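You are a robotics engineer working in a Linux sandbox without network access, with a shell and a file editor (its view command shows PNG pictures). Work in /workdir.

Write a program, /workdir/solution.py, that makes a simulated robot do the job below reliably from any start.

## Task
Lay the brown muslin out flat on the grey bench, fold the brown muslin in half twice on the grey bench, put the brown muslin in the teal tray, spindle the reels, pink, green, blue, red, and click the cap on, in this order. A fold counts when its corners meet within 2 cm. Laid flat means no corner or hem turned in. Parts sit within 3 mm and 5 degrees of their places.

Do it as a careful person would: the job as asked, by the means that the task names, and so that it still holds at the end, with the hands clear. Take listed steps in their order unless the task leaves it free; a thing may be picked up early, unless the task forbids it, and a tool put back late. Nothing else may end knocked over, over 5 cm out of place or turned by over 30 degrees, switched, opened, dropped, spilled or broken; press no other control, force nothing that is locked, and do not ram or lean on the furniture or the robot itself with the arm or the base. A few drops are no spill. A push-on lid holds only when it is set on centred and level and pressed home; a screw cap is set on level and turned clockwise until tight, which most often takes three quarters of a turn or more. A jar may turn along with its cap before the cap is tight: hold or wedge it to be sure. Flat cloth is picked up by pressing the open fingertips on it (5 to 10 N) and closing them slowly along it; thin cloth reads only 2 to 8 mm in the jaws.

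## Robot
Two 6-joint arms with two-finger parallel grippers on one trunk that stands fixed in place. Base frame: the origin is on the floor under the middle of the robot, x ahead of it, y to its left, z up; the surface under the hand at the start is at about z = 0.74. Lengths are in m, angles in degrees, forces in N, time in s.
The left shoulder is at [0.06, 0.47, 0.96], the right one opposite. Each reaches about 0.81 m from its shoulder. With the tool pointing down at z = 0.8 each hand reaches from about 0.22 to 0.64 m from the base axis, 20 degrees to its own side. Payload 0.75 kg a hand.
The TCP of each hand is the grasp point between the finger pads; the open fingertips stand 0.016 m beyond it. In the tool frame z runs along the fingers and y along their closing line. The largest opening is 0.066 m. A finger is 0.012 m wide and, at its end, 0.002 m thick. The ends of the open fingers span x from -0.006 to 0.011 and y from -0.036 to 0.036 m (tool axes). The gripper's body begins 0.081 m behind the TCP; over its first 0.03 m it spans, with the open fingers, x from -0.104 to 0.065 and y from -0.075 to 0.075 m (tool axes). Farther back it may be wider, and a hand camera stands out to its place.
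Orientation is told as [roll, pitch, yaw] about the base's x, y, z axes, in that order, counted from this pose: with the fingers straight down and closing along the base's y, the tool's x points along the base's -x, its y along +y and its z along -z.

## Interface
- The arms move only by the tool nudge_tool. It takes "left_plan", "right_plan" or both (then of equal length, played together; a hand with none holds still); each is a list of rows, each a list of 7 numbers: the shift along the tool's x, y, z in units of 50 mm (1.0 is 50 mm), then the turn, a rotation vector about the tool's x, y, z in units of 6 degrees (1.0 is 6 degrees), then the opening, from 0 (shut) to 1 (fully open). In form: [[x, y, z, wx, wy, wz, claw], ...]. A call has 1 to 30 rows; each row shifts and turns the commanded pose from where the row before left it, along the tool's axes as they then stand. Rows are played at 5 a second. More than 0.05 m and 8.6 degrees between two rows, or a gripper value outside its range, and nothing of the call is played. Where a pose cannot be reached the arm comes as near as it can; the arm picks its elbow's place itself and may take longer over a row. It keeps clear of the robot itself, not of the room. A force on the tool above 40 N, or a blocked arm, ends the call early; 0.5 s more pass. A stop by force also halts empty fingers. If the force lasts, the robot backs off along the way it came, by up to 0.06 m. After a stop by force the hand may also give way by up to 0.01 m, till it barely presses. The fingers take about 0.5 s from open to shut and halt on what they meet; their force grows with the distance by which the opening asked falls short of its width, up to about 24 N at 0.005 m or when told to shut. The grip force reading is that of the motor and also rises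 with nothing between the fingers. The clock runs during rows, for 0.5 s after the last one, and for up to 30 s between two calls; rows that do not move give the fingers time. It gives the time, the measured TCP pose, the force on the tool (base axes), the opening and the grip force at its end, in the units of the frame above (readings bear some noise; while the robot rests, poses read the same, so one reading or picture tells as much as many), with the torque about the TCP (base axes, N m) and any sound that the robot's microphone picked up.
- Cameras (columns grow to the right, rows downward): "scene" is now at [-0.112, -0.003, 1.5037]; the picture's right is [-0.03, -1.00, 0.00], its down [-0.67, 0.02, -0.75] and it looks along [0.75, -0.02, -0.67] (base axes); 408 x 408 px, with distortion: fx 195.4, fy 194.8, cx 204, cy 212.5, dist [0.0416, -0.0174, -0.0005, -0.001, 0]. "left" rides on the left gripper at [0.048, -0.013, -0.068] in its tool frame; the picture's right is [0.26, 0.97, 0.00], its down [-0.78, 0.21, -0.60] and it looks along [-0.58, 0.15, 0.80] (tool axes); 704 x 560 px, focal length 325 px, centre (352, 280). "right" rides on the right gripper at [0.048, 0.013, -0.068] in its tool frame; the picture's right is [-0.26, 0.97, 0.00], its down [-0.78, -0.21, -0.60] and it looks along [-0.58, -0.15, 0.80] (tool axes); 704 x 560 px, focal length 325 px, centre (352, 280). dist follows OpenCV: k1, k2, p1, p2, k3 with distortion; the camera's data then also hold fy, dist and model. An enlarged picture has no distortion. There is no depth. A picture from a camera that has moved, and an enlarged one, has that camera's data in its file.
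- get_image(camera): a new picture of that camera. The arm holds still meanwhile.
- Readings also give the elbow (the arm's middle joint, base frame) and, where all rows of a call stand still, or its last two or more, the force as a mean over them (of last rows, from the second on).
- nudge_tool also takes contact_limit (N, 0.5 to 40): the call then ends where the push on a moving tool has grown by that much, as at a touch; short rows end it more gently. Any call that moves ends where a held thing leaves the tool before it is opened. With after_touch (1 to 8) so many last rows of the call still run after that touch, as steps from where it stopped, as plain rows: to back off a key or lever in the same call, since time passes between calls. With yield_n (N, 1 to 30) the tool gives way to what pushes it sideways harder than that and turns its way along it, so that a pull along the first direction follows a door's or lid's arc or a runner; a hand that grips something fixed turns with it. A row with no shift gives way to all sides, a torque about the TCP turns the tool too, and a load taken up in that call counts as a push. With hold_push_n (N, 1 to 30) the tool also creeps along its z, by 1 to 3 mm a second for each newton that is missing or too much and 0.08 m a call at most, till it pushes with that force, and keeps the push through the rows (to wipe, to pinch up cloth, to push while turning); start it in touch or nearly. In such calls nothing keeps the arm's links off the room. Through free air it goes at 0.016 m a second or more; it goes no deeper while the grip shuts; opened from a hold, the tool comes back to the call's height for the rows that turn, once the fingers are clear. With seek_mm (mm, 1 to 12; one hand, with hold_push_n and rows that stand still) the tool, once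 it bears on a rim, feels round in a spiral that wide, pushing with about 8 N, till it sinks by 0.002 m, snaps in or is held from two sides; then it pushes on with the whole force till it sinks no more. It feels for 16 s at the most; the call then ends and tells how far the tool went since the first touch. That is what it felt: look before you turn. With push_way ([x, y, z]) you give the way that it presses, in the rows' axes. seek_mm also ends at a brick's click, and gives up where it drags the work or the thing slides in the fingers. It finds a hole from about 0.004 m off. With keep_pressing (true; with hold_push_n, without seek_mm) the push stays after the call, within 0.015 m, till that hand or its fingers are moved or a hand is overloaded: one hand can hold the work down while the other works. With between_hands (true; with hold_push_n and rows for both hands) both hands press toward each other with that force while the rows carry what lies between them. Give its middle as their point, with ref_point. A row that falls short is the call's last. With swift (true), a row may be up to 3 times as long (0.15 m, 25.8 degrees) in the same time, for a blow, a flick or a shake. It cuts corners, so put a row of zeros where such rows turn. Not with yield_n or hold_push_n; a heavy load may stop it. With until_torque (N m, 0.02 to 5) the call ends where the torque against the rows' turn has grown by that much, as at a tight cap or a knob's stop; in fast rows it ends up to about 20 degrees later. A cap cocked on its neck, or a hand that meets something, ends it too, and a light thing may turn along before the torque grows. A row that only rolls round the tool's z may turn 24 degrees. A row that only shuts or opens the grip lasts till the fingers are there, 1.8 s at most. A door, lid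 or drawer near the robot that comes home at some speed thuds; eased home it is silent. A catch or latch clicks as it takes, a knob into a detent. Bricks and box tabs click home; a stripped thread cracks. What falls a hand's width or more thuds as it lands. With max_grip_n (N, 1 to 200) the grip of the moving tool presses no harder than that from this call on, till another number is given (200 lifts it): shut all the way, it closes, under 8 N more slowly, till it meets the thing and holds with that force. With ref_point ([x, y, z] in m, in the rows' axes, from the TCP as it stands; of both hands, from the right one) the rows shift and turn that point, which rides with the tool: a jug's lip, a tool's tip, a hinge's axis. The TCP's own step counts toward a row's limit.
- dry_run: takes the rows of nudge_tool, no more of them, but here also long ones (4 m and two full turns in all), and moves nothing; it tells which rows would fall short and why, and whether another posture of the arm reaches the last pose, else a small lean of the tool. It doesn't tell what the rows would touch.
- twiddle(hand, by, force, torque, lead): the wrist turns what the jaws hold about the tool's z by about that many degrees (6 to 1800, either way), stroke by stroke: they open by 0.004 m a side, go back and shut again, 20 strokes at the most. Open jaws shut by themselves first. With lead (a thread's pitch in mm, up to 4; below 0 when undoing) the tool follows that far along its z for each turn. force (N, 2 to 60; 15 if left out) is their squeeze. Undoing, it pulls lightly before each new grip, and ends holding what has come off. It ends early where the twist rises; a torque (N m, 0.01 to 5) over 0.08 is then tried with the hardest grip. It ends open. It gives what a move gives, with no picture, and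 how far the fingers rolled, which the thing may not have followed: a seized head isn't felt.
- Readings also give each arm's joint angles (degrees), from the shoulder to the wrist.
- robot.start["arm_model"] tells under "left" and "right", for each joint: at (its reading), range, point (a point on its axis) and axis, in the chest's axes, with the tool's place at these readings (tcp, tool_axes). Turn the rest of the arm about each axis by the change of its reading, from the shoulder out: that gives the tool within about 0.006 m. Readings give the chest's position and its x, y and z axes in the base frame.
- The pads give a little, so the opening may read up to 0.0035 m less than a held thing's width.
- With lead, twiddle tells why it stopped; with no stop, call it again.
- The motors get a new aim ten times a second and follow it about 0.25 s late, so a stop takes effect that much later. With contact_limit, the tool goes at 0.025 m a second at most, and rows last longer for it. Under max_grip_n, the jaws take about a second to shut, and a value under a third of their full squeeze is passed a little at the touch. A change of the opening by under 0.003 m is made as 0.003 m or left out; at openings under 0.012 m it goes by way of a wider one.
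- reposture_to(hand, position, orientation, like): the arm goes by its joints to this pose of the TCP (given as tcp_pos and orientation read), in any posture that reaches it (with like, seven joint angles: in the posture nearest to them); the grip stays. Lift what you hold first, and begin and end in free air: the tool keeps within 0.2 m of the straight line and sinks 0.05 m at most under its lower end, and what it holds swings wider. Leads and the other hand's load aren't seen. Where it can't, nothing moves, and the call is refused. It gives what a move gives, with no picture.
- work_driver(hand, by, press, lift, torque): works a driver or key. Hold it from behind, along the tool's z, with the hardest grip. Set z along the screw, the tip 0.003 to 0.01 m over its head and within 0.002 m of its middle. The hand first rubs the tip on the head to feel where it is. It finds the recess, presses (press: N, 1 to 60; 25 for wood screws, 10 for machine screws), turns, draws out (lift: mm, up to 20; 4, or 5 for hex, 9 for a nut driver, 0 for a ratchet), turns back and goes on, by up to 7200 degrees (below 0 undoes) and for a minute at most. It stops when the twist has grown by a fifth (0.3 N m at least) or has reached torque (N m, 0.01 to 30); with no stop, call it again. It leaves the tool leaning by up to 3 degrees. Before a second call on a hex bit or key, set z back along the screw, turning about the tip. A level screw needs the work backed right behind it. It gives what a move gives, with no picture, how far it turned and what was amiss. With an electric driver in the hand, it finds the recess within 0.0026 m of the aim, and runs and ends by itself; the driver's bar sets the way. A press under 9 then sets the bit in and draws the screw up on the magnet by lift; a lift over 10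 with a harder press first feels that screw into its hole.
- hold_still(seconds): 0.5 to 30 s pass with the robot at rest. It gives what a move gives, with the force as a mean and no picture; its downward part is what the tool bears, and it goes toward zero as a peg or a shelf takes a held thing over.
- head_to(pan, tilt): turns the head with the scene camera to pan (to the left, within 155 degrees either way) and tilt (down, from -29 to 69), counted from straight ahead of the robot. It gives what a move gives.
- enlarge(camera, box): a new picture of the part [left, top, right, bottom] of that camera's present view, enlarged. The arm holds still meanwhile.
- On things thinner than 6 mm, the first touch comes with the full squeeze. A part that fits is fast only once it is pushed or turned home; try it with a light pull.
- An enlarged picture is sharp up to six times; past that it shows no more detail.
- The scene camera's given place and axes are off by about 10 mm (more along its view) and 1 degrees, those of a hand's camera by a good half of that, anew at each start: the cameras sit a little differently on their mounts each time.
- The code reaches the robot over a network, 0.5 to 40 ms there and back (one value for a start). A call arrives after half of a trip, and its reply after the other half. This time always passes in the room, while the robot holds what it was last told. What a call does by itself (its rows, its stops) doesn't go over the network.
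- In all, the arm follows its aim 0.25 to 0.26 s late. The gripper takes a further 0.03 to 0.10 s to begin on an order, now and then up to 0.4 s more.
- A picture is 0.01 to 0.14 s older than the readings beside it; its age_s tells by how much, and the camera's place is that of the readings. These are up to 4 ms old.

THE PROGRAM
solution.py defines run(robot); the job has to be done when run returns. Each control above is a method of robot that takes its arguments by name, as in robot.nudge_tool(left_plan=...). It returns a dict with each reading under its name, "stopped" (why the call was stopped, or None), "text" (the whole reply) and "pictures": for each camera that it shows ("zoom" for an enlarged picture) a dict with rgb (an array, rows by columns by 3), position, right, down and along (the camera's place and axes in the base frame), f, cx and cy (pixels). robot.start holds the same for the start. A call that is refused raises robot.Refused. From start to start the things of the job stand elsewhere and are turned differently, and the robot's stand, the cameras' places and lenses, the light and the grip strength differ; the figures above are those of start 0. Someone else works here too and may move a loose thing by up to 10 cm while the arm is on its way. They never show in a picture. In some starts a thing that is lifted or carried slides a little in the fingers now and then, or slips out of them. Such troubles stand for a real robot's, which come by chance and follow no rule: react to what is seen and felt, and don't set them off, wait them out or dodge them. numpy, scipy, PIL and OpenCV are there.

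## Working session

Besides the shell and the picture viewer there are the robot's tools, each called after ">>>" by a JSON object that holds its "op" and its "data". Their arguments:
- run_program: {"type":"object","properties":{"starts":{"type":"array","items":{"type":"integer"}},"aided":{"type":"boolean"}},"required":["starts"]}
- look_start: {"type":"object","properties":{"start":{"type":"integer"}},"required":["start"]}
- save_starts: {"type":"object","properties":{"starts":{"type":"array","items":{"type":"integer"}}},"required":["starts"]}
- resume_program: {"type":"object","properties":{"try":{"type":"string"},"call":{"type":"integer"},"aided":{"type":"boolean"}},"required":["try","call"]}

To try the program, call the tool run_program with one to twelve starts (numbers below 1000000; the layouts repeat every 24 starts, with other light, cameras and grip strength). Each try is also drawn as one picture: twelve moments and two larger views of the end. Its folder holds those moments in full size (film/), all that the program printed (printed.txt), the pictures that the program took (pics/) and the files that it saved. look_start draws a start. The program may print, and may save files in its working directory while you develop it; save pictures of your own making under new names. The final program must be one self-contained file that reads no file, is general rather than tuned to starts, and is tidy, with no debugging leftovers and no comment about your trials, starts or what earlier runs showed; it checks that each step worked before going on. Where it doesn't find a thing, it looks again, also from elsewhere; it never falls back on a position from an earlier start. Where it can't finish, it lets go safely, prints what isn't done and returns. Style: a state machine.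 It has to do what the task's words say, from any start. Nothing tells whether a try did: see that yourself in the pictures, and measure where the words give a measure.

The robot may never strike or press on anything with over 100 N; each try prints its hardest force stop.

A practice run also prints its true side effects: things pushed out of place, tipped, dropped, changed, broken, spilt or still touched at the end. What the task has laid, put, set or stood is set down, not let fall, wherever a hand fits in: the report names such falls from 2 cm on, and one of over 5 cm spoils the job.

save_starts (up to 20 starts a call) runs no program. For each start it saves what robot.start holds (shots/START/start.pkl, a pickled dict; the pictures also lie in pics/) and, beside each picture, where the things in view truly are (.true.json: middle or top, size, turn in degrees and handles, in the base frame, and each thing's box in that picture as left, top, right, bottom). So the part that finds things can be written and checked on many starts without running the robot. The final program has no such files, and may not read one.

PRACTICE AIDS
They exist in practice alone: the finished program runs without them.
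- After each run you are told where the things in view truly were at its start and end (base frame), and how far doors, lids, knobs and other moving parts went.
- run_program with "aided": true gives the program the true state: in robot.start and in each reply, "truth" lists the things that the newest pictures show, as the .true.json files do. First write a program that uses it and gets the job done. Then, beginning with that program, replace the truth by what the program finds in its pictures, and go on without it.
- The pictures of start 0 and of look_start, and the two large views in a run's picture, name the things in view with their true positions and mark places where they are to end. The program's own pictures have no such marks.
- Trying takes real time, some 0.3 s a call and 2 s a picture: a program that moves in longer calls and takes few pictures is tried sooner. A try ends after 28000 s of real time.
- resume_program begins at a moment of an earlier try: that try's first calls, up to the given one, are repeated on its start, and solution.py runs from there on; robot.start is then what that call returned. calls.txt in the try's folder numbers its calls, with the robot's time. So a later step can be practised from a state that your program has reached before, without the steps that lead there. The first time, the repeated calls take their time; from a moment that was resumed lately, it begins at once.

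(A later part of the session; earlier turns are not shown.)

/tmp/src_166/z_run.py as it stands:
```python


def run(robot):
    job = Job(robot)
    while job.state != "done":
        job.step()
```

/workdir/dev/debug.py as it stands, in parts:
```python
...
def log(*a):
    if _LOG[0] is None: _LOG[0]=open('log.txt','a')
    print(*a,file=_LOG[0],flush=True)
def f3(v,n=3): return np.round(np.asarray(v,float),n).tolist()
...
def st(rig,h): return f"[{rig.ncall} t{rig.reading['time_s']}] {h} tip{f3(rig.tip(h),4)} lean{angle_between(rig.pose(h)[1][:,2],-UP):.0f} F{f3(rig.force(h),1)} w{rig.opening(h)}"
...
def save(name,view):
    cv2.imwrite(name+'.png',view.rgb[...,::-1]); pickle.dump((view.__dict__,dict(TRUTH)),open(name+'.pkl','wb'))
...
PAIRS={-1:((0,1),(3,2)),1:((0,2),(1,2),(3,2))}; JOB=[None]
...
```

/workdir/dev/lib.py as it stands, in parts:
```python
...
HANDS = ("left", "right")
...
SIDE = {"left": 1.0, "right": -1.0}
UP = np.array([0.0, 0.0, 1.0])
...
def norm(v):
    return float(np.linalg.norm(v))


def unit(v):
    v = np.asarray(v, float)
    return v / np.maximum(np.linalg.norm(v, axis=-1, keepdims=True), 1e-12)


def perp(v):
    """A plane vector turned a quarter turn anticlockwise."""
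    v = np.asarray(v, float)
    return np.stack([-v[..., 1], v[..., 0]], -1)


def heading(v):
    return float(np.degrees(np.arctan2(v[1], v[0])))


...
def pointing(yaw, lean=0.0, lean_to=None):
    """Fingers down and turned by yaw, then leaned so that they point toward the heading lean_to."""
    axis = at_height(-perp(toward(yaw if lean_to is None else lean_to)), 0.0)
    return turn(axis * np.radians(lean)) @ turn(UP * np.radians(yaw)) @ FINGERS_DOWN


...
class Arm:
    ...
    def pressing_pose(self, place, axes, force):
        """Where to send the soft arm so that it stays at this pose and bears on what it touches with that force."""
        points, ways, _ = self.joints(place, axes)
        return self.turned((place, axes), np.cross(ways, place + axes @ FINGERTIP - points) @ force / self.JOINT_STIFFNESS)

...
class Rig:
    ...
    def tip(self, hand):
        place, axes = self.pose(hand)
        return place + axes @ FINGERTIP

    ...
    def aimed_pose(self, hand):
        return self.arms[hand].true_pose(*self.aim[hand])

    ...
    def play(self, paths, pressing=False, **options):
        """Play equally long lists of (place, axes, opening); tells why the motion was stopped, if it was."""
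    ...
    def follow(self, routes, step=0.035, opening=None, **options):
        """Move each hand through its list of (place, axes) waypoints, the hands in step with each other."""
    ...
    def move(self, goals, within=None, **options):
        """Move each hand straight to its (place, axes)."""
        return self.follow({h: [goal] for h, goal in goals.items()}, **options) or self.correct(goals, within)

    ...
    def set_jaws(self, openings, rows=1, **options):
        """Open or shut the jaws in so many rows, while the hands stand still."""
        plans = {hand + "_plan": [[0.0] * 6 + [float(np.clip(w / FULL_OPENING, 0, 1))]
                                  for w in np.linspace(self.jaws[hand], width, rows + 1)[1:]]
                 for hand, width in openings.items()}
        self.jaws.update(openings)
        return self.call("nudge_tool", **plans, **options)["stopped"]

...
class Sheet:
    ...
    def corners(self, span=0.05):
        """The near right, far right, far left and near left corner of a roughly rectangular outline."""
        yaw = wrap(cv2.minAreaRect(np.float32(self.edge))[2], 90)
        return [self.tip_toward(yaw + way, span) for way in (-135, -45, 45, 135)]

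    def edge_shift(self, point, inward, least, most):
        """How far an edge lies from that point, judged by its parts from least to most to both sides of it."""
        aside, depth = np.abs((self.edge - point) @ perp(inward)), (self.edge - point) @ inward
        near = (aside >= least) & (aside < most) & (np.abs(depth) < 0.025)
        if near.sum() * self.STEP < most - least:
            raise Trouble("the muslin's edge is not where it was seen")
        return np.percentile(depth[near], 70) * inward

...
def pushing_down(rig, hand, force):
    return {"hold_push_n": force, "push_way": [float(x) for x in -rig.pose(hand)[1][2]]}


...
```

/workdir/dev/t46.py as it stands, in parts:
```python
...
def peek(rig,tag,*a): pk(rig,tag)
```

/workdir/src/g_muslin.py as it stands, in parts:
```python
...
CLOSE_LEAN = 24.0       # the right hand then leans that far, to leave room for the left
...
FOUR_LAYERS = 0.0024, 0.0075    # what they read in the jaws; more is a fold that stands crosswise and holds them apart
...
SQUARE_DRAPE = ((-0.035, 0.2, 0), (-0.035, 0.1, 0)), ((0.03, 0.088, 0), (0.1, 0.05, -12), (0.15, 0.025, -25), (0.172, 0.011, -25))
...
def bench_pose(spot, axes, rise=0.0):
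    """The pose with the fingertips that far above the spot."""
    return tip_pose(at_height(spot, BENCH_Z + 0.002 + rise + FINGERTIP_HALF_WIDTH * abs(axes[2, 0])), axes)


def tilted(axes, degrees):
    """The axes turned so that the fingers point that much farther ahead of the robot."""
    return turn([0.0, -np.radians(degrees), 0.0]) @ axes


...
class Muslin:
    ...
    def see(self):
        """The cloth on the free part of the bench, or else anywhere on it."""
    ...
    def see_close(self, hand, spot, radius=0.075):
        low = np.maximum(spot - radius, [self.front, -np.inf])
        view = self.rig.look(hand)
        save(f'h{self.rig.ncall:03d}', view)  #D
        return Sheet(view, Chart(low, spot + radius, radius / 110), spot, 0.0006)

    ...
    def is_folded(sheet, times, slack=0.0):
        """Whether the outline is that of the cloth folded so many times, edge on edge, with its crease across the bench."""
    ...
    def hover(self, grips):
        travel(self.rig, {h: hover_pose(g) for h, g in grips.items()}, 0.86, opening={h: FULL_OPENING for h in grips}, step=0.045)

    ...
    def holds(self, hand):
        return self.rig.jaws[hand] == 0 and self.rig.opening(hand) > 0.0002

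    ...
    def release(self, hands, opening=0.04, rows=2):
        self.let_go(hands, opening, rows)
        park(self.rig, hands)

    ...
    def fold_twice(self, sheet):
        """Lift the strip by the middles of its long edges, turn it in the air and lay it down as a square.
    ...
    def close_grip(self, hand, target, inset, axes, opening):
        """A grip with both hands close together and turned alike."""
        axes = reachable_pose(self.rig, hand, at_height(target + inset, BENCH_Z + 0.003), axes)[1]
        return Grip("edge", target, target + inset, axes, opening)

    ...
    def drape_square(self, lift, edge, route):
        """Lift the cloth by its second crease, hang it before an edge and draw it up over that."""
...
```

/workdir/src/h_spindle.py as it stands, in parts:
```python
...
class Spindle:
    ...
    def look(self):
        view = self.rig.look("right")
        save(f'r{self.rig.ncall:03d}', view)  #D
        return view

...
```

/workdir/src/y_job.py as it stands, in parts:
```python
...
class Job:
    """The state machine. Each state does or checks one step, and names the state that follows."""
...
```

```bash
cd /workdir && cat src/b_rig.py src/e_handling.py && cat dev/t62.py dev/t47.py dev/t53.py dev/run0.py dev/debug.py dev/tl.sh build.py
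```

```text
# ---------------------------------------------------------------- moving and looking

class Rig:
    """The robot, spoken to in true base-frame poses."""

    def __init__(self, robot):
        self.robot = robot
        self.reading = dict(robot.start)
        self.arms = {h: Arm(h, robot.start) for h in HANDS}
        self.aim = {h: read_pose(self.reading, h) for h in HANDS}
        self.lead = {h: np.zeros(6) for h in HANDS}
        self.jaws = {h: self.opening(h) for h in HANDS}
        self.scene_error = np.zeros(6)
        self.scene = None
        self.grey = {}

    def call(self, control, **arguments):
        try:
            reply = getattr(self.robot, control)(**arguments)
        except self.robot.Refused as refusal:
            self.aim = {h: read_pose(self.reading, h) for h in HANDS}
            raise Trouble(f"{control} was refused: {refusal}") from refusal
        self.reading.update(reply)
        return reply

    def pose(self, hand):
        return self.arms[hand].true_pose(*read_pose(self.reading, hand))

    def tip(self, hand):
        place, axes = self.pose(hand)
        return place + axes @ FINGERTIP

    def opening(self, hand):
        return self.reading[hand + "_opening"]

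    def force(self, hand):
        return np.array(self.reading[hand + "_contact_force"], float)

    def aimed_pose(self, hand):
        return self.arms[hand].true_pose(*self.aim[hand])

    def rows_along(self, hand, path):
        """Rows for a path, with every joint's command leading by its dead band in the way that it turns."""
        arm, rows = self.arms[hand], []
        sent = arm.turned(self.aim[hand], self.lead[hand])
        for place, axes, opening in path:
            last, aim = self.aim[hand], arm.pose_to_read(place, axes)
            room = 1 - max(norm(aim[0] - last[0]) / 0.05, norm(rotvec_of(last[1].T @ aim[1])) / 0.15)
            band = arm.dead_band(place)
            swing = np.clip(8 * arm.turns_between(last, aim), -2.5 * room * band, 2.5 * room * band)
            self.aim[hand], self.jaws[hand] = aim, opening
            self.lead[hand] = np.clip(self.lead[hand] + swing, -band, band)
            (place, axes), sent = sent, arm.turned(aim, self.lead[hand])
            rows.append([float(x) for x in (*(axes.T @ (sent[0] - place) / 0.05), *(np.degrees(rotvec_of(axes.T @ sent[1])) / 6),
                                            np.clip(opening / FULL_OPENING, 0, 1))])
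        return rows

    def anchor(self, hand):
        """Count the next rows from where the hand has got to, so that what it fell short by is made up for."""
        arm, here = self.arms[hand], read_pose(self.reading, hand)
        band = arm.dead_band(here[0])
        self.lead[hand] = np.clip(self.lead[hand] + arm.turns_between(here, self.aim[hand]), -band, band)
        self.aim[hand] = here

    def play(self, paths, pressing=False, **options):
        """Play equally long lists of (place, axes, opening); tells why the motion was stopped, if it was."""
        plans = {hand + "_plan": self.rows_along(hand, path) for hand, path in paths.items()}
        stopped = None
        for first in range(0, len(next(iter(plans.values()))), 30):
            stopped = self.call("nudge_tool", **{key: plan[first:first + 30] for key, plan in plans.items()}, **options)["stopped"]
            if stopped:
                break
        if stopped or not pressing:
            for hand in paths:
                self.anchor(hand)
        return stopped

    def follow(self, routes, step=0.035, opening=None, **options):
        """Move each hand through its list of (place, axes) waypoints, the hands in step with each other."""
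        routes = {h: [self.aimed_pose(h)] + list(route) for h, route in routes.items()}
        legs = [max(max(norm(r[i + 1][0] - r[i][0]) / step, norm(rotvec_of(r[i][1].T @ r[i + 1][1])) / 0.1, 0.05)
                    for r in routes.values()) for i in range(len(next(iter(routes.values()))) - 1)]
        count = int(np.ceil(sum(legs)))
        pace = np.r_[0.5, np.ones(count - 1), 0.5] if count > 1 else np.ones(1)
        progress = np.interp(np.cumsum(pace) / pace.sum() * sum(legs), np.r_[0, np.cumsum(legs)], range(len(legs) + 1))
        paths = {}
        for hand, route in routes.items():
            width = (opening or {}).get(hand, self.jaws[hand])
            paths[hand] = []
            for t in progress:
                i = min(int(t), len(legs) - 1)
                (p0, a0), (p1, a1) = route[i], route[i + 1]
                place, axes = p0 + (t - i) * (p1 - p0), a0 @ turn((t - i) * rotvec_of(a0.T @ a1))
                paths[hand].append((place, axes, width))
        return self.play(paths, **options)

    def move(self, goals, within=None, **options):
        """Move each hand straight to its (place, axes)."""
        return self.follow({h: [goal] for h, goal in goals.items()}, **options) or self.correct(goals, within)

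    def correct(self, goals, within):
        """Make up for what is left of a motion, until the fingertips are within that distance of their goals."""
        for _ in range(4 if within else 0):
            off = {h: [(p, a)] for h, (p, a) in goals.items() if norm(self.tip(h) - p - a @ FINGERTIP) > within}
            stopped = self.follow(off) if off else None
            if stopped or not off:
                return stopped
        return None

    def set_jaws(self, openings, rows=1, **options):
        """Open or shut the jaws in so many rows, while the hands stand still."""
        plans = {hand + "_plan": [[0.0] * 6 + [float(np.clip(w / FULL_OPENING, 0, 1))]
                                  for w in np.linspace(self.jaws[hand], width, rows + 1)[1:]]
                 for hand, width in openings.items()}
        self.jaws.update(openings)
        return self.call("nudge_tool", **plans, **options)["stopped"]

    def placed(self, camera, picture):
        """The picture as a View from where its camera truly is."""
        view = View(picture)
        view.grey = self.grey.get(camera)
        if camera == "scene":
            return view.moved(view.place + self.scene_error[:3], turn(self.scene_error[3:]) @ view.axes)
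        place, axes = self.pose(camera)
        offset, mount = self.arms[camera].camera_mount()
        return view.moved(place + axes @ offset, axes @ mount)

    def look(self, hand):
        return self.placed(hand, self.call("get_image", camera=hand)["pictures"][hand])

    def enlarge(self, camera, whole, points, margin=0.0):
        """An enlarged picture of the part of the whole view that holds the points."""
        uv = whole.project(points).reshape(-1, 2)
        pad = margin * whole.focal[0] / float(np.min(whole.depth(points)))
        half = np.clip(np.max((np.ptp(uv, axis=0) / 2 + pad) / whole.size), 1 / 12, 0.5) * whole.size
        middle = np.clip((uv.min(0) + uv.max(0)) / 2, half, whole.size - half)
        box = [float(x) for x in np.r_[middle - half, middle + half]]
        return self.placed(camera, self.call("enlarge", camera=camera, box=box)["pictures"]["zoom"])

    def scene_view(self, points, margin=0.0):
        return self.enlarge("scene", self.scene, points, margin)


# ---------------------------------------------------------------- moves that several steps share

PARKED = {"left": (np.array([0.31, 0.50, 1.04]), pointing(0)), "right": (np.array([0.36, -0.42, 1.02]), pointing(0))}


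def reachable_pose(rig, hand, tip, axes):
    """The pose with the fingertips at tip, leaned from these axes as far as the arm needs, its body clear of the bench."""
    leaned = rig.arms[hand].leaned_to_reach(np.asarray(tip, float), axes)
    if leaned is None:
        raise Trouble(f"the {hand} hand cannot reach {np.round(tip, 2)}")
    place, _ = tip_pose(tip, leaned)
    return place + UP * max(0.008 - clearance(hand, (place, leaned), 0.0, ()), 0.0), leaned


def travel(rig, goals, height, **options):
    """Go up to that height, across, and down to the goals."""
    routes = {}
    for hand, (place, axes) in goals.items():
        here, now = rig.pose(hand)
        routes[hand] = [reachable_pose(rig, hand, at_height(p + a @ FINGERTIP, max(height, (p + a @ FINGERTIP)[2])), a)
                        for p, a in ((here, now), (place, axes))] + [(place, axes)]
    stopped = rig.follow(routes, **options)
    if stopped or any(norm(rig.pose(hand)[0] - place) > 0.025 for hand, (place, _) in goals.items()):
        raise Trouble(f"a hand did not get to its goal ({stopped or 'fell short'})")


def park(rig, hands=HANDS):
    away = [h for h in hands if norm(rig.pose(h)[0] - PARKED[h][0]) > 0.03]
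    if away:
        travel(rig, {h: PARKED[h] for h in away}, 0.93, step=0.045)


def withdraw(rig):
    """Open and park both hands, by way of their joints if there is no straight way."""
    rig.set_jaws({h: np.clip(rig.opening(h) + 0.014, 0.03, FULL_OPENING) for h in HANDS})
    for hand in HANDS:
        try:
            park(rig, [hand])
        except Trouble:
            place, axes = rig.pose(hand)
            rig.move({hand: (at_height(place, max(place[2], 0.98)), axes)})
            rig.call("reposture_to", hand=hand, position=[float(x) for x in PARKED[hand][0]], orientation=[0.0, 0.0, 0.0])
            rig.aim[hand], rig.lead[hand] = read_pose(rig.reading, hand), np.zeros(6)


def pushing_down(rig, hand, force):
    return {"hold_push_n": force, "push_way": [float(x) for x in -rig.pose(hand)[1][2]]}


def slide_tray(rig, tray, goals):
    """Take the tray by its left wall and slide it through the goals (x, y, yaw)."""
    def grip(pose, z):
        outward = perp(toward(pose[2]))
        return tip_pose(at_height(pose[:2] + outward * (TRAY_SIZE / 2 - 0.003), z), pointing(pose[2]))

    low = BENCH_Z + 0.017
    travel(rig, {"left": grip(tray, low + 0.035)}, 0.88, opening={"left": 0.028})
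    rig.move({"left": grip(tray, low + 0.03)}, within=0.002)
    stopped = rig.move({"left": grip(tray, low)}, step=0.015)
    rig.set_jaws({"left": 0.0}, rows=2)
    log('  tray gripped', st(rig, 'left'))  #D
    held = not stopped and 0.002 < rig.opening("left") < 0.009
    if held:
        rig.follow({"left": [grip(goal, low) for goal in goals]}, step=0.018)
        rig.move({"left": grip(goals[-1], low)}, step=0.015)
    rig.set_jaws({"left": 0.022})
    place, axes = rig.pose("left")
    rig.move({"left": (place + 0.06 * UP, axes)})
    park(rig)
    if not held:
        raise Trouble("the fingers missed the tray's wall")
def STOP(job,t): return job.state!='fold_twice' or t>5
def _pop():
    L=open('/workdir/dev/queue.txt').read().splitlines(); open('/workdir/dev/queue.txt','w').write('\n'.join(L[1:])); return eval('dict('+L[0]+')')
def strokes(self,sheet,V):
    rig=self.rig; near_right, far_right, far_left, near_left = (tip.corner for tip in sheet.corners())
    along=unit(far_left-far_right); inward=perp(along); S={}
    for hand,end in (("left",far_left),("right",far_right)):
        spots=[end+V['inset']*inward+SIDE[hand]*along*w for w in np.linspace(-0.04,-0.04+V['way'],3)]
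        axes = reachable_pose(rig, hand, at_height(spots[0]+0.01*toward(rig.arms[hand].heading_to(spots[0])), BENCH_Z + 0.002), pointing(rig.arms[hand].heading_to(spots[1])))[1]
        S[hand] = [rig.arms[hand].pressing_pose(*bench_pose(spot, axes), -(2.5 + lean_of(axes) / 10) * UP) for spot in spots]
    travel(rig,{h:(s[0][0]+0.025*UP,s[0][1]) for h,s in S.items()},0.83,opening={h:0.008 for h in HANDS})
    for h,s in S.items(): rig.follow({h:s[:1]},step=0.01,pressing=True); log('  press',st(rig,h))
    rig.follow({h:s[1:] for h,s in S.items()},step=0.008,pressing=True); log('  drawn',*[st(rig,h) for h in HANDS])
    rig.follow({h: [(s[-1][0] + 0.05 * UP, s[-1][1])] for h, s in S.items()}, step=0.015)
    park(rig)
def across(self,sheet,V):
    _,fr,fl,_=sheet.corners(); grips={}
    for hand,tip in (("left",fl),("right",fr)):
        yaw=-SIDE[hand]*V['yaw']
        spot,opening=next(self.straddles(sheet,tip,yaw))
        axes=reachable_pose(self.rig,hand,at_height(spot,BENCH_Z+0.003),pointing(yaw))[1]
        grips[hand]=Grip("across",tip.point,spot,axes,opening)
    grips=self.take_both(grips); peek(self.rig,'taken')
    self.drape_strip(grips,CLOTH_SIDE-V['less'])
def ft(self):
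    m=self.muslin; m.square_middle=min(m.right+0.088,0.03); V=_pop(); log(V)
    for k in range(V['n']):
        sheet=m.see(); log('>> folded',m.is_folded(sheet,1)); peek(self.rig,'before')
        try: m.raise_pleat(sheet); log('>> good')
        except Trouble as t: log('>>',t)
        if k==V['n']-1: break
        m.release(['left']); peek(self.rig,'released')
        globals()[V['how']](m,m.see(),V)
    return 'fetch_tray'
Job.fold_twice=ft
def STOP(job,t): return t>1150
def STOP(job,t): return t>LIMIT[0] or job.state=='move_tray_back'
LIMIT=[900]
_survey=Job.survey
def survey(self):
    _survey(self); return 'put_cap_on'
Job.survey=survey
_cc=Job.check_cap; _pc=Job.put_cap_on
def check_cap(self):
    if self.rig.reading['time_s']>230: park(self.rig); return 'move_tray_aside'
    s=_cc(self)
    if s=='done':
        self.spindle.places.pop('cap',None); self.muslin.posts=self.spindle.posts(); log('CAP DONE',self.rig.reading['time_s']); return 'move_tray_aside'
    return s
Job.check_cap=check_cap
def run(robot):
    job=Job.__new__(Job)
    if not restore(job,robot): job.__init__(robot)
    t0=job.rig.reading['time_s']
    while job.state!='done' and not STOP(job,job.rig.reading['time_s']-t0):
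        try: job.step()
        except Exception: log(traceback.format_exc()); return
        checkpoint(job,job.state)
import time, pickle, traceback, os
_LOG=[None]
def log(*a):
    if _LOG[0] is None: _LOG[0]=open('log.txt','a')
    print(*a,file=_LOG[0],flush=True)
def f3(v,n=3): return np.round(np.asarray(v,float),n).tolist()
TRUTH={}
_call=Rig.call
def _logged(self,control,**k):
    r=_call(self,control,**k); self.ncall=getattr(self,'ncall',0)+1
    for t in r.get('truth') or []: TRUTH[t['name']]=t
    if r.get('stopped'): log('   STOP',self.ncall,r['stopped'][:150])
    return r
Rig.call=_logged
def st(rig,h): return f"[{rig.ncall} t{rig.reading['time_s']}] {h} tip{f3(rig.tip(h),4)} lean{angle_between(rig.pose(h)[1][:,2],-UP):.0f} F{f3(rig.force(h),1)} w{rig.opening(h)}"
import glob as _glob, copy as _copy
def checkpoint(job,name):
    rig=job.rig; robot=rig.robot; rig.robot=None; rig.reading.pop('pictures',None)
    f=open(f'ck_{rig.ncall:04d}_{name}.pkl','wb'); _P(f).dump((dict(job.__dict__),TRUTH)); f.close(); rig.robot=robot
    open('ck.txt','a').write(f"{rig.ncall} {name} {rig.reading['time_s']} {' '.join(map(str,list(rig.reading['left_tcp_pos'])+list(rig.reading['right_tcp_pos'])))}\n")
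    log('== checkpoint',rig.ncall,name,rig.reading['time_s'])
class _P(pickle.Pickler):
    def persistent_id(self,o):
        return o.__name__ if isinstance(o,type) and globals().get(o.__name__) is o and o.__module__==Trouble.__module__ else None
    def reducer_override(self,o):
        t=type(o)
        if isinstance(o,Exception): return str,(str(o),)
        if t.__module__==Trouble.__module__ and globals().get(t.__name__) is t and not isinstance(o,(type,tuple)):
            import copyreg; return copyreg._reconstructor,(t,object,None),o.__dict__
        return NotImplemented
class _U(pickle.Unpickler):
    def persistent_load(self,n): return globals()[n]
def restore(job,robot):
    JOB[0]=job
    s=robot.start
    if s['time_s']<1: return None
    key=np.r_[s['time_s']*0.01,s['left_tcp_pos'],s['right_tcp_pos']]; c=[]
    for f in _glob.glob('/workdir/runs/*_start'+os.getcwd().split('start')[-1].split('_')[0]+'*/ck.txt'):
        for l in open(f):
            w=l.split(); c.append((round(norm(np.array(w[2:],float)*np.r_[0.01,np.ones(6)]-key),4),-int(f.split('/')[-2][:3]),f[:-6]+f'ck_{int(w[0]):04d}_{w[1]}.pkl',w[1]))
    d,_,f,name=min(c); log('restore',f,d)
    state,T=_U(open(f,'rb')).load(); job.__dict__.update(state); TRUTH.update(T); job.rig.robot=robot
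    if d>0.003:
        rig=job.rig; rig.reading.update({k:v for k,v in s.items() if k!='pictures'})
        for h in HANDS: rig.aim[h]=read_pose(s,h); rig.jaws[h]=rig.opening(h) if rig.opening(h)>0.012 else 0.0
        rig.lead={h:np.zeros(6) for h in HANDS}; rig.ncall=500
    return name
def save(name,view):
    cv2.imwrite(name+'.png',view.rgb[...,::-1]); pickle.dump((view.__dict__,dict(TRUTH)),open(name+'.pkl','wb'))
def gauge(job,p):
    job=getattr(job,'rig',job)
    B=np.array(TRUTH['small project board']['centre']); p=np.asarray(p,float)
    return (p-B)@turn(UP*np.radians(wrap(job.board[2],180))).T+np.r_[job.board[:2],B[2]]
def tcorners(job): return gauge(job,TRUTH['brown muslin']['own_corners'])
_play=Rig.play
def _checked(self,paths,**k):
    for h,p in paths.items():
        sp=[self.arms[h].spare(a,b) for a,b,_ in p]
        pg=min(platform_gap((a,b)) for a,b,_ in p[::3]+p[-1:])
        if pg<0.003: log('   PLATFORM',h,f3(pg))
        if min(sp)<-1: log('   REACH',h,f3(min(sp),1),f3(p[int(np.argmin(sp))][0]))
    if len(paths)==2:
        ha=min(hands_apart({'left':l[:2],'right':r[:2]}) for l,r in list(zip(paths['left'],paths['right']))[::-3])
    else:
        h=next(iter(paths)); o=self.pose(OTHER[h]); ha=min(hands_apart({h:l[:2],OTHER[h]:o}) for l in paths[h][::-3])
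    if ha<0.02: log('   HANDS',f3(ha))
    return _play(self,paths,**k)
Rig.play=_checked

def snap(rig,sh):
    name=f's{rig.ncall:03d}'; save(name,sh.view)
    m=TRUTH.get('brown muslin')
    log(name,'share',f3(sh.share,2),*[f"({t.corner[0]:.3f},{t.corner[1]:.3f} a{t.angle:.0f} c{t.crooked*1000:.1f} b{t.blunt*1000:.1f})" for t in sh.corners()])
    if m: log('     true',f3(tcorners(rig)),'open',m['lies_open'],'top',m['top_z'])

def peek(rig,tag,pairs=((0,1),(3,2))):
    if not TRUTH: return
    rig.call('get_image',camera='scene'); c=tcorners(rig)
    log('  ',tag,*[f3((c[a]-c[b])*1000,0) for a,b in pairs],'low',*[f3(c[b][:2]) for a,b in pairs],'top',TRUTH['brown muslin']['top_z'])

PAIRS={-1:((0,1),(3,2)),1:((0,2),(1,2),(3,2))}; JOB=[None]
_travel=travel
def travel(rig,goals,height,**k):
    try: return _travel(rig,goals,height,**k)
    except Trouble:
        log('   TRAVEL',{h:(f3(p),round(yaw_of(a)),round(lean_of(a)),'at',f3(rig.pose(h)[0]),round(yaw_of(rig.pose(h)[1])),rig.reading[h+'_joint angles']) for h,(p,a) in goals.items()},rig.reading.get('text','')[:60]); raise
for s in $(ls -d runs/$1_start* | sort -V); do echo "${s#runs/} $(grep -E "== checkpoint|TROUBLE|Traceback" $s/log.txt | awk '/TROUBLE/{printf "[!%s] ", substr($0,9,60); next} /Traceback/{printf "[CRASH] "; next} {printf "%s@%d ", $4, $5}' | sed 's/move_tray_aside/mta/g; s/thread_reel/tr/g; s/check_reel/cr/g; s/mta@[0-9]* spread/sp/g; s/overhang/oh/g; s/triangle/tri/g; s/gripped[23]*@[0-9]* //g')"; done
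import glob,sys
code=''.join(open(f).read() for f in sorted(glob.glob('/workdir/src/[a-y]_*.py')))
clean=''.join(l for l in code.splitlines(True) if not l.rstrip().endswith('#D'))
open('/workdir/dev/lib.py','w').write(clean)
if len(sys.argv)>1:
    code+='\n\n'+open('/workdir/dev/debug.py').read()+'\n\n'+open('/workdir/dev/run0.py').read()+''.join(open(f).read() for f in sys.argv[1:])
else:
    code=clean+open('/workdir/src/z_run.py').read()
open('/workdir/solution.py','w').write(code)
```

```bash
cd /workdir && cat > dev/t63.py <<'EOF'
def STOP(job,t): return job.state!='fold_twice' or t>5
def _pop():
    L=open('/workdir/dev/queue.txt').read().splitlines(); open('/workdir/dev/queue.txt','w').write('\n'.join(L[1:])); return eval(L[0])
def sweep(self,hand,grip,press,inward):
    rig=self.rig
    down = bench_pose(grip.spot, grip.axes, grip.opening / 2 * abs(grip.axes[2, 1]))
    rig.move({hand: (down[0] + 0.015 * UP, grip.axes)}, within=0.002, opening={hand: grip.opening})
    rig.follow({hand: [down, rig.arms[hand].pressing_pose(*down, -0.7 * press * UP)]}, step=0.008, pressing=True)
    rig.set_jaws({hand: grip.opening}, rows=2, **pushing_down(rig, hand, press))
    log('  pressed', f3(grip.spot), st(rig, hand)); save(f'g{rig.ncall:03d}', rig.look(hand))
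    place,axes=rig.aimed_pose(hand)
    way=np.r_[inward*norm(grip.axes[:2,1]),-abs(grip.axes[2,1])]*grip.opening/2
    rig.play({hand:[(place+t*way,axes,(1-t)*grip.opening) for t in np.linspace(0,1,8)[1:]]},pressing=True,**pushing_down(rig,hand,press))
    log('  swept', st(rig, hand)); save(f'g{rig.ncall:03d}', rig.look(hand))
    rig.follow({hand: [bench_pose(grip.spot+way[:2], grip.axes, rise) for rise in (0.0, 0.015)]}, step=0.012)
    log('  shut', st(rig, hand)); save(f'g{rig.ncall:03d}', rig.look(hand))
def trial(self,sheet,V):
    rig=self.rig
    _, far_right, far_left, _ = (tip.corner for tip in sheet.corners())
    along = unit(far_left - far_right); inward, yaw = perp(along), heading(along)
    ins=V['near']-V['op']/2
    grips={"left": self.close_grip("left", far_left, ins * inward - 0.022 * along, tilted(pointing(yaw), V['tl']), V['op']),
           "right": self.close_grip("right", far_right, ins * inward + 0.016 * along, tilted(pointing(yaw, CLOSE_LEAN + 2), V['tr']), V['op'])}
    self.hover(grips)
    for hand,grip in grips.items():
        near, aside = self.see_close(hand, grip.target), -SIDE[hand] * along
        shift = (near.edge_shift(grip.target + 0.025 * aside, inward, 0.0, 0.02) + near.edge_shift(grip.target + 0.03 * inward, aside, 0.0, 0.02))
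        grip = grip._replace(target=grip.target + shift, spot=grip.spot + shift)
        log('  axes',hand,f3(grip.axes[:,1],2),f3(grip.axes[:,2],2))
        sweep(self,hand,grip,V['press'],inward)
        peek(rig,'>> '+hand,PAIRS[1])
    if all(self.holds(h) for h in HANDS):
        self.drape_square(((0.01, 0.05), (0.05, 0.13), (0.08, 0.2)), np.array([self.front, self.square_middle]), SQUARE_DRAPE)
    else: self.release(HANDS,0.03)
def ft(self):
    m=self.muslin; m.square_middle=min(m.right+0.088,0.03); VS=_pop()
    try: m.fold_twice(m.see())
    except Trouble as t: log('>>',t); return 'fetch_tray'
    for V in VS:
        log('>>',V); sheet=m.see(); log('>> folded',m.is_folded(sheet,2))
        trial(m,sheet,V)
    m.see()
    return 'fetch_tray'
Job.fold_twice=ft
EOF
cat > dev/queue.txt <<'EOF'
[dict(near=0.021,op=0.032,tl=-8,tr=-8,press=4.0),dict(near=0.021,op=0.032,tl=-15,tr=-15,press=4.0)]
EOF
python build.py dev/t63.py && python dev/names.py; for r in 160 161 162 163 164 165 166 167 168 169; do echo $r; grep -hE "pleat|>>|laid" runs/${r}_start12/log.txt | head -6; done
```

```text
UNUSED _copy
UNUSED persistent_id
UNUSED persistent_load
UNUSED reducer_override
160
>> pinched pleat 13.0 5.0 [357 t560.3] left tip[0.4446, 0.1054, 0.7533] lean0 F[0.4, -1.5, 2.1] w0.0018
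>> (0, 0.01, -15) pleat 12.0 4.0 [360 t561.7] left tip[0.443, 0.1057, 0.7493] lean15 F[-5.8, 4.6, 1.0] w0.0018
>> (0, 0.011, -30) pleat 12.0 7.0 [363 t563.0] left tip[0.4445, 0.1066, 0.7501] lean24 F[-6.4, 5.8, 1.3] w0.0018
>> (0, 0.012, -45) pleat 12.0 7.0 [366 t564.2] left tip[0.4429, 0.1047, 0.7517] lean31 F[4.5, -3.2, -0.5] w0.0018
>> (0.02, 0.012, -45) pleat 31.0 25.0 [369 t565.1] left tip[0.4639, 0.1082, 0.7496] lean30 F[-6.9, 4.9, 1.5] w0.0018
>> (0.05, 0.012, -45) pleat 53.0 45.0 [372 t566.4] left tip[0.4939, 0.1085, 0.7491] lean27 F[7.7, -5.3, -2.3] w0.0018
161
>> seeded pleat 32.0 22.0 [370 t572.8] right tip[0.2982, 0.1065, 0.7662] lean26 F[-1.6, -4.2, 1.8] w0.0018
>> released pleat 32.0 22.0 [374 t574.7] right tip[0.3176, 0.1053, 0.7867] lean25 F[-1.5, -7.8, 0.6] w0.0498
>> 0.025 pleat 45.0 34.0 [377 t575.9] right tip[0.3178, 0.1053, 0.787] lean25 F[-2.3, -6.7, 0.8] w0.0498
>> 0.045 pleat 59.0 47.0 [380 t577.2] right tip[0.3178, 0.1054, 0.7869] lean25 F[-1.7, -7.0, 1.1] w0.0498
162
>> seeded pleat 17.0 10.0 [369 t578.3] right tip[0.2979, 0.1083, 0.7604] lean26 F[-1.9, -4.1, 0.4] w0.0659
>> released pleat 17.0 10.0 [373 t580.5] right tip[0.3179, 0.1027, 0.7813] lean25 F[-0.5, -0.3, -0.9] w0.0502
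>> 0.025 pleat 36.0 27.0 [376 t581.8] right tip[0.3179, 0.1029, 0.7817] lean25 F[0.1, -0.2, -0.5] w0.0502
>> 0.045 pleat 46.0 39.0 [379 t583.0] right tip[0.3181, 0.1029, 0.7821] lean25 F[-0.8, -1.2, -0.8] w0.0502
163
>> down pleat 49.0 31.0 [-161.0, -163.0, 142.0, 158.0] [370 t573.9] right tip[0.2995, 0.1055, 0.7478] lean25 F[-1.7, -6.9, 1.4] w0.0162
>> shut pleat 68.0 38.0 [-161.0, -158.0, 122.0, 156.0] [373 t579.5] right tip[0.3012, 0.1057, 0.7476] lean26 F[0.2, 3.3, 4.2] w0.0032
   laid [-34.0, 31.0, 0.0] [-20.0, 25.0, 1.0] [-31.0, 22.0, 1.0] low [0.267, -0.077] [0.267, -0.077] [0.267, -0.077] top 0.765
164
>> pulled pleat 79.0 58.0 [-143.0, -147.0, 130.0, 147.0] [369 t578.8] right tip[0.3309, 0.1062, 0.7667] lean25 F[-2.5, -6.6, 0.9] w0.0029
>> down pleat 78.0 58.0 [-142.0, -145.0, 132.0, 149.0] [377 t584.6] right tip[0.3311, 0.1036, 0.7514] lean26 F[-3.0, -6.6, 0.9] w0.0109
>> shut pleat 86.0 65.0 [-142.0, -145.0, 124.0, 142.0] [380 t590.2] right tip[0.3312, 0.1038, 0.7511] lean25 F[-1.4, -4.7, 1.7] w0.0037
165
>> pulled pleat 60.0 43.0 [-152.0, -150.0, 140.0, 159.0] [369 t578.2] right tip[0.3273, 0.1083, 0.7718] lean26 F[-2.2, -7.3, 1.4] w0.0018
>> down pleat 59.0 40.0 [-151.0, -149.0, 142.0, 163.0] [377 t583.6] right tip[0.3261, 0.103, 0.749] lean25 F[2.7, 10.1, -0.9] w0.0109
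>> shut pleat 62.0 43.0 [-153.0, -150.0, 136.0, 158.0] [380 t584.6] right tip[0.327, 0.1025, 0.7515] lean25 F[-1.8, -1.4, -1.5] w0.0018
166
>> pulled 25.0 [355 t557.6] left tip[0.4724, 0.1059, 0.7545] lean0 F[-4.7, 4.5, 1.1] w0.0018
>> undone 8.0 [360 t563.4] left tip[0.4423, 0.1049, 0.764] lean0 F[0.1, -1.0, -2.8] w0.0501
>> pulled 25.0 [370 t573.3] left tip[0.474, 0.1035, 0.7548] lean1 F[-5.2, 4.5, 0.8] w0.0016
>> undone 13.0 [375 t579.4] left tip[0.4428, 0.1053, 0.7621] lean1 F[0.7, 1.3, -2.1] w0.0498
>> pulled 27.0 [386 t590.7] left tip[0.4712, 0.1053, 0.7563] lean0 F[-4.3, 4.2, 0.1] w0.0018
>> undone -24.0 [391 t598.0] left tip[0.4418, 0.1069, 0.7654] lean1 F[-1.3, 0.2, -1.6] w0.0502
167
>> folded True
  pleat 0.046
>> no upright pleat has risen in the middle of the strip
>> folded False
  pleat 0.104
>> good
168
>> folded True
  pleat 0.072
>> good
>> folded False
  pleat 0.034
>> no upright pleat has risen in the middle of the strip
169
>> folded True
  pleat 0.049
>> good
>> folded False
  pleat 0.066
>> good
```

```bash
cd /workdir && python - <<'EOF'
s=open('dev/t63.py').read()
s=s.replace("""    try: m.fold_twice(m.see())
    except Trouble as t: log('>>',t); return 'fetch_tray'
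""","""    global PLEAT_TAKE_UP,FOUR_LAYERS
    PLEAT_TAKE_UP=0.0; FOUR_LAYERS=(0.001,0.0075)
    try: m.fold_twice(m.see())
    except Trouble as t: log('>>',t); return 'fetch_tray'
""")
open('dev/t63.py','w').write(s)
EOF
python build.py dev/t63.py
```

```text
(no output)
```

>>> {"op": "resume_program", "data": {"try": "146_start12", "call": 341, "aided": true}}

```text
start 12: the program ran to its end; ended at 668 s after 111 calls; force stops 0; side effects: ck tray was pushed out of place; picture: runs/170_start12/film.png
truly, at the start (base frame, m): brown muslin middle [0.494, 0.033, 0.765], its own corners [[0.455, 0.028, 0.743], [0.511, -0.055, 0.751], [0.499, 0.109, 0.772], [0.479, 0.162, 0.741]], 17% lying open; grey bench top [0.63, 0.085, 0.74], turned -90.0 degrees; tray top [0.469, 0.299, 0.745], turned -88.0 degrees; pink lace reel middle [0.295, -0.105, 0.756], turned 167.0 degrees; green lace reel middle [0.37, -0.334, 0.756], turned 179.0 degrees; blue lace reel middle [0.344, -0.193, 0.76], turned -66.0 degrees; red lace reel middle [0.32, -0.268, 0.76], turned -90.0 degrees; wooden end cap middle [0.37, -0.09, 0.749], turned -159.0 degrees; small project board middle [0.42, -0.22, 0.744], turned -90.0 degrees; reel spindle middle [0.51, -0.195, 0.805], turned -90.0 degrees; teal tray middle [0.469, 0.299, 0.755], turned -88.0 degrees
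truly, at the end (base frame, m): brown muslin middle [0.314, 0.05, 0.746], its own corners [[0.213, 0.057, 0.709], [0.225, -0.023, 0.749], [0.252, -0.059, 0.741], [0.203, 0.05, 0.714]], 29% lying open; grey bench top [0.63, 0.085, 0.74], turned -90.0 degrees; tray top [0.367, 0.623, 0.745], turned -90.0 degrees; pink lace reel middle [0.295, -0.105, 0.756], turned 167.0 degrees; green lace reel middle [0.37, -0.334, 0.756], turned 179.0 degrees; blue lace reel middle [0.344, -0.193, 0.76], turned -66.0 degrees; red lace reel middle [0.32, -0.268, 0.76], turned -90.0 degrees; wooden end cap middle [0.37, -0.09, 0.749], turned -159.0 degrees; teal tray middle [0.367, 0.623, 0.755], turned -90.0 degrees; small project board middle [0.42, -0.22, 0.744], turned -90.0 degrees; reel spindle middle [0.51, -0.195, 0.805], turned -90.0 degrees; yellow t-shirt middle [0.593, 0.6, 0.772], its own corners (two of the hem, then the upper outer ends) [[0.514, 0.595, 0.741], [0.586, 0.603, 0.741], [0.642, 0.501, 0.741], [0.538, 0.676, 0.741]], the middle of its top edge [0.677, 0.577, 0.745], 20% lying open
```

```bash
cd /workdir && cat runs/170_start12/log.txt
```

```text
restore /workdir/runs/146_start12/ck_0341_fold_twice.pkl 0.0002
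s342 share 0.51 (0.282,-0.072 a96 c1.7 b4.6) (0.448,-0.068 a103 c1.8 b2.4) (0.463,0.280 a85 c1.1 b0.0) (0.284,0.281 a95 c0.8 b0.0)
     true [[0.285, -0.071, 0.748], [0.298, -0.073, 0.741], [0.283, 0.278, 0.748], [0.285, 0.283, 0.741]] open 0.5 top 0.756
  pressed edge [0.444, 0.106] yaw 1 [350 t551.5] left tip[0.4443, 0.1065, 0.7446] lean0 F[-1.0, -0.6, 11.6] w0.0419
  shut [352 t555.6] left tip[0.446, 0.1052, 0.763] lean1 F[2.0, -1.9, -1.0] w0.0018
s355 share 0.45 (0.309,-0.031 a93 c0.7 b4.3) (0.480,-0.056 a106 c1.9 b2.5) (0.490,0.271 a84 c0.6 b2.1) (0.313,0.241 a97 c0.7 b0.0)
     true [[0.311, -0.032, 0.748], [0.323, -0.034, 0.742], [0.313, 0.234, 0.748], [0.31, 0.242, 0.741]] open 0.43 top 0.771
  pleat 0.081
  pleat shut [367 t570.5] right tip[0.3392, 0.1062, 0.7483] lean27 F[0.5, 4.1, 0.1] w0.0026
   ridge [-11.0, 2.0, 6.0] [-2.0, 8.0, -7.0] low [0.316, -0.02] [0.311, 0.228] top 0.779
== checkpoint 369 gripped2 570.5
   lifted [-10.0, -19.0, -6.0] [-1.0, -8.0, -5.0] [1.0, -6.0, -7.0] low [0.322, 0.105] [0.322, 0.105] [0.322, 0.105] top 0.966
  lifted w 0.0018 0.0026 [0.153, -0.0, 0.006]
   laid [-7.0, -2.0, -9.0] [-12.0, 14.0, -9.0] [-7.0, 5.0, -2.0] low [0.276, -0.081] [0.276, -0.081] [0.276, -0.081] top 0.767
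>> {'near': 0.021, 'op': 0.032, 'tl': -8, 'tr': -8, 'press': 4.0}
s380 share 0.25 (0.267,-0.083 a94 c1.2 b2.9) (0.440,-0.042 a92 c1.6 b0.0) (0.403,0.122 a93 c1.0 b2.9) (0.236,0.082 a102 c1.8 b4.6)
     true [[0.269, -0.083, 0.741], [0.264, -0.067, 0.741], [0.276, -0.081, 0.75], [0.269, -0.076, 0.748]] open 0.26 top 0.767
   folded 2 [1.0, -8.0, -4.0, -8.0] 1.0
>> folded True
  axes left [-0.97, -0.22, 0.14] [-0.14, 0.0, -0.99]
  pressed [0.397, 0.107] [388 t601.9] left tip[0.3995, 0.1073, 0.7455] lean8 F[2.2, -4.9, 7.6] w0.0314
  swept [390 t603.9] left tip[0.3955, 0.107, 0.7464] lean7 F[5.1, -1.0, 8.0] w0.0067
  shut [392 t605.1] left tip[0.3863, 0.1027, 0.7549] lean7 F[3.6, -3.1, -2.0] w0.0026
   >> left [-7.0, -3.0, -9.0] [-12.0, 13.0, -9.0] [-7.0, 4.0, -3.0] low [0.276, -0.08] [0.276, -0.08] [0.276, -0.08] top 0.768
  axes right [-0.97, -0.22, 0.14] [-0.22, 0.43, -0.88]
  pressed [0.43, -0.027] [401 t611.6] right tip[0.4322, -0.026, 0.7473] lean28 F[2.5, 3.0, 8.2] w0.0315
  swept [403 t613.6] right tip[0.4246, -0.0296, 0.7484] lean29 F[5.8, 3.7, 7.4] w0.0061
  shut [405 t615.0] right tip[0.4162, -0.0293, 0.7541] lean29 F[4.0, 3.0, -2.2] w0.0019
   >> right [-12.0, -3.0, -7.0] [-17.0, 12.0, -7.0] [-12.0, 3.0, 1.0] low [0.283, -0.08] [0.283, -0.08] [0.283, -0.08] top 0.768
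   lifted [12.0, 31.0, -33.0] [0.0, 43.0, -29.0] [1.0, 31.0, -34.0] low [0.335, -0.092] [0.335, -0.092] [0.335, -0.092] top 0.947
  lifted w 0.0018 0.0019 [-0.029, 0.132, -0.0]
   laid [-25.0, 25.0, 2.0] [-17.0, 35.0, 6.0] [-23.0, 27.0, 13.0] low [0.249, -0.065] [0.249, -0.065] [0.249, -0.065] top 0.759
>> {'near': 0.021, 'op': 0.032, 'tl': -15, 'tr': -15, 'press': 4.0}
s418 share 0.27 (0.226,-0.030 a138 c4.1 b0.0) (0.404,-0.055 a98 c2.3 b2.7) (0.415,0.115 a91 c0.9 b0.0) (0.238,0.132 a93 c0.9 b3.4)
     true [[0.224, -0.04, 0.746], [0.232, -0.03, 0.75], [0.249, -0.065, 0.744], [0.226, -0.038, 0.757]] open 0.27 top 0.759
   folded 2 [4.0, -5.0, 2.0, -14.0] 1.08
>> folded False
  axes left [-0.96, 0.07, 0.26] [-0.26, 0.0, -0.97]
  pressed [0.401, 0.1] [424 t640.5] left tip[0.4016, 0.101, 0.7472] lean15 F[0.1, -0.2, 9.3] w0.0312
  swept [426 t642.5] left tip[0.3958, 0.1034, 0.7444] lean14 F[5.9, -4.2, 6.6] w0.0034
  shut [428 t644.2] left tip[0.3855, 0.1033, 0.7501] lean15 F[3.8, -4.6, -2.2] w0.0027
   >> left [-25.0, 24.0, 2.0] [-17.0, 34.0, 7.0] [-23.0, 26.0, 13.0] low [0.249, -0.065] [0.249, -0.065] [0.249, -0.065] top 0.761
  axes right [-0.96, 0.07, 0.26] [-0.2, 0.44, -0.88]
  pressed [0.398, -0.04] [435 t648.7] right tip[0.3978, -0.0405, 0.7492] lean28 F[-0.5, 1.4, 8.1] w0.0317
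  swept [437 t650.7] right tip[0.3948, -0.0418, 0.7462] lean29 F[4.4, 0.5, 8.1] w0.0021
  shut [439 t651.8] right tip[0.3837, -0.0383, 0.7512] lean29 F[2.9, 3.2, -3.2] w0.0021
   >> right [-27.0, 25.0, 1.0] [-19.0, 35.0, 6.0] [-26.0, 27.0, 11.0] low [0.244, -0.062] [0.244, -0.062] [0.244, -0.062] top 0.762
   lifted [16.0, 83.0, -47.0] [10.0, 38.0, -28.0] [1.0, 79.0, -50.0] low [0.291, -0.057] [0.291, -0.057] [0.291, -0.057] top 0.951
  lifted w 0.0026 0.0019 [-0.001, 0.142, -0.003]
   laid [-39.0, 116.0, -32.0] [-27.0, 36.0, 8.0] [-49.0, 109.0, -27.0] low [0.25, -0.06] [0.25, -0.06] [0.25, -0.06] top 0.776
s452 share 0.28 (0.268,-0.060 a136 c5.8 b0.0) (0.413,-0.054 a91 c1.4 b3.5) (0.417,0.112 a96 c1.4 b0.0) (0.226,0.113 a135 c0.8 b0.0)
     true [[0.211, 0.056, 0.709], [0.223, -0.024, 0.749], [0.25, -0.06, 0.741], [0.201, 0.049, 0.714]] open 0.29 top 0.776
== checkpoint 452 fetch_tray 668.1
```

```bash
cd /workdir && cat dev/sv.py && ls runs/170_start12/*.png | head -40 && K=g N=3 python dev/sv.py 170_start12:385-440
```

```text
# raw scene snapshots: python dev/sv.py run:lo-hi ...
import sys,glob,re,cv2,numpy as np,os
ims=[]
for a in sys.argv[1:]:
    d,_,r=a.partition(':'); lo,hi=map(int,r.split('-'))
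    for f in sorted(glob.glob(f'/workdir/runs/{d}/[shg][0-9]*.png'),key=lambda f:int(re.findall(r'(\d+)\.png',f)[0])):
        n=int(re.findall(r'(\d+)\.png',f)[0])
        if lo<=n<=hi and os.path.basename(f)[0] in os.environ.get('K','s'):
            im=cv2.imread(f); s=360/max(im.shape[:2]); im=cv2.resize(im,None,fx=s,fy=s,interpolation=cv2.INTER_AREA); o=np.zeros((360,360,3),np.uint8); o[:im.shape[0],:im.shape[1]]=im
            cv2.putText(o,d.split('start')[-1]+':'+os.path.basename(f)[:-4],(2,14),0,0.55,(0,0,255),2); ims.append(o)
n=int(os.environ.get('N',5))
cv2.imwrite('/workdir/view/a.png',np.vstack([np.hstack((ims[i:i+n]+[np.zeros_like(ims[0])]*n)[:n]) for i in range(0,len(ims),n)]))
runs/170_start12/film.png
runs/170_start12/g352.png
runs/170_start12/g362.png
runs/170_start12/g367.png
runs/170_start12/g371.png
runs/170_start12/g388.png
runs/170_start12/g390.png
runs/170_start12/g392.png
runs/170_start12/g401.png
runs/170_start12/g403.png
runs/170_start12/g405.png
runs/170_start12/g409.png
runs/170_start12/g424.png
runs/170_start12/g426.png
runs/170_start12/g428.png
runs/170_start12/g435.png
runs/170_start12/g437.png
runs/170_start12/g439.png
runs/170_start12/g443.png
runs/170_start12/h344.png
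runs/170_start12/h357.png
runs/170_start12/h382.png
runs/170_start12/h395.png
runs/170_start12/h420.png
runs/170_start12/h431.png
runs/170_start12/s342.png
runs/170_start12/s355.png
runs/170_start12/s380.png
runs/170_start12/s418.png
runs/170_start12/s452.png
```

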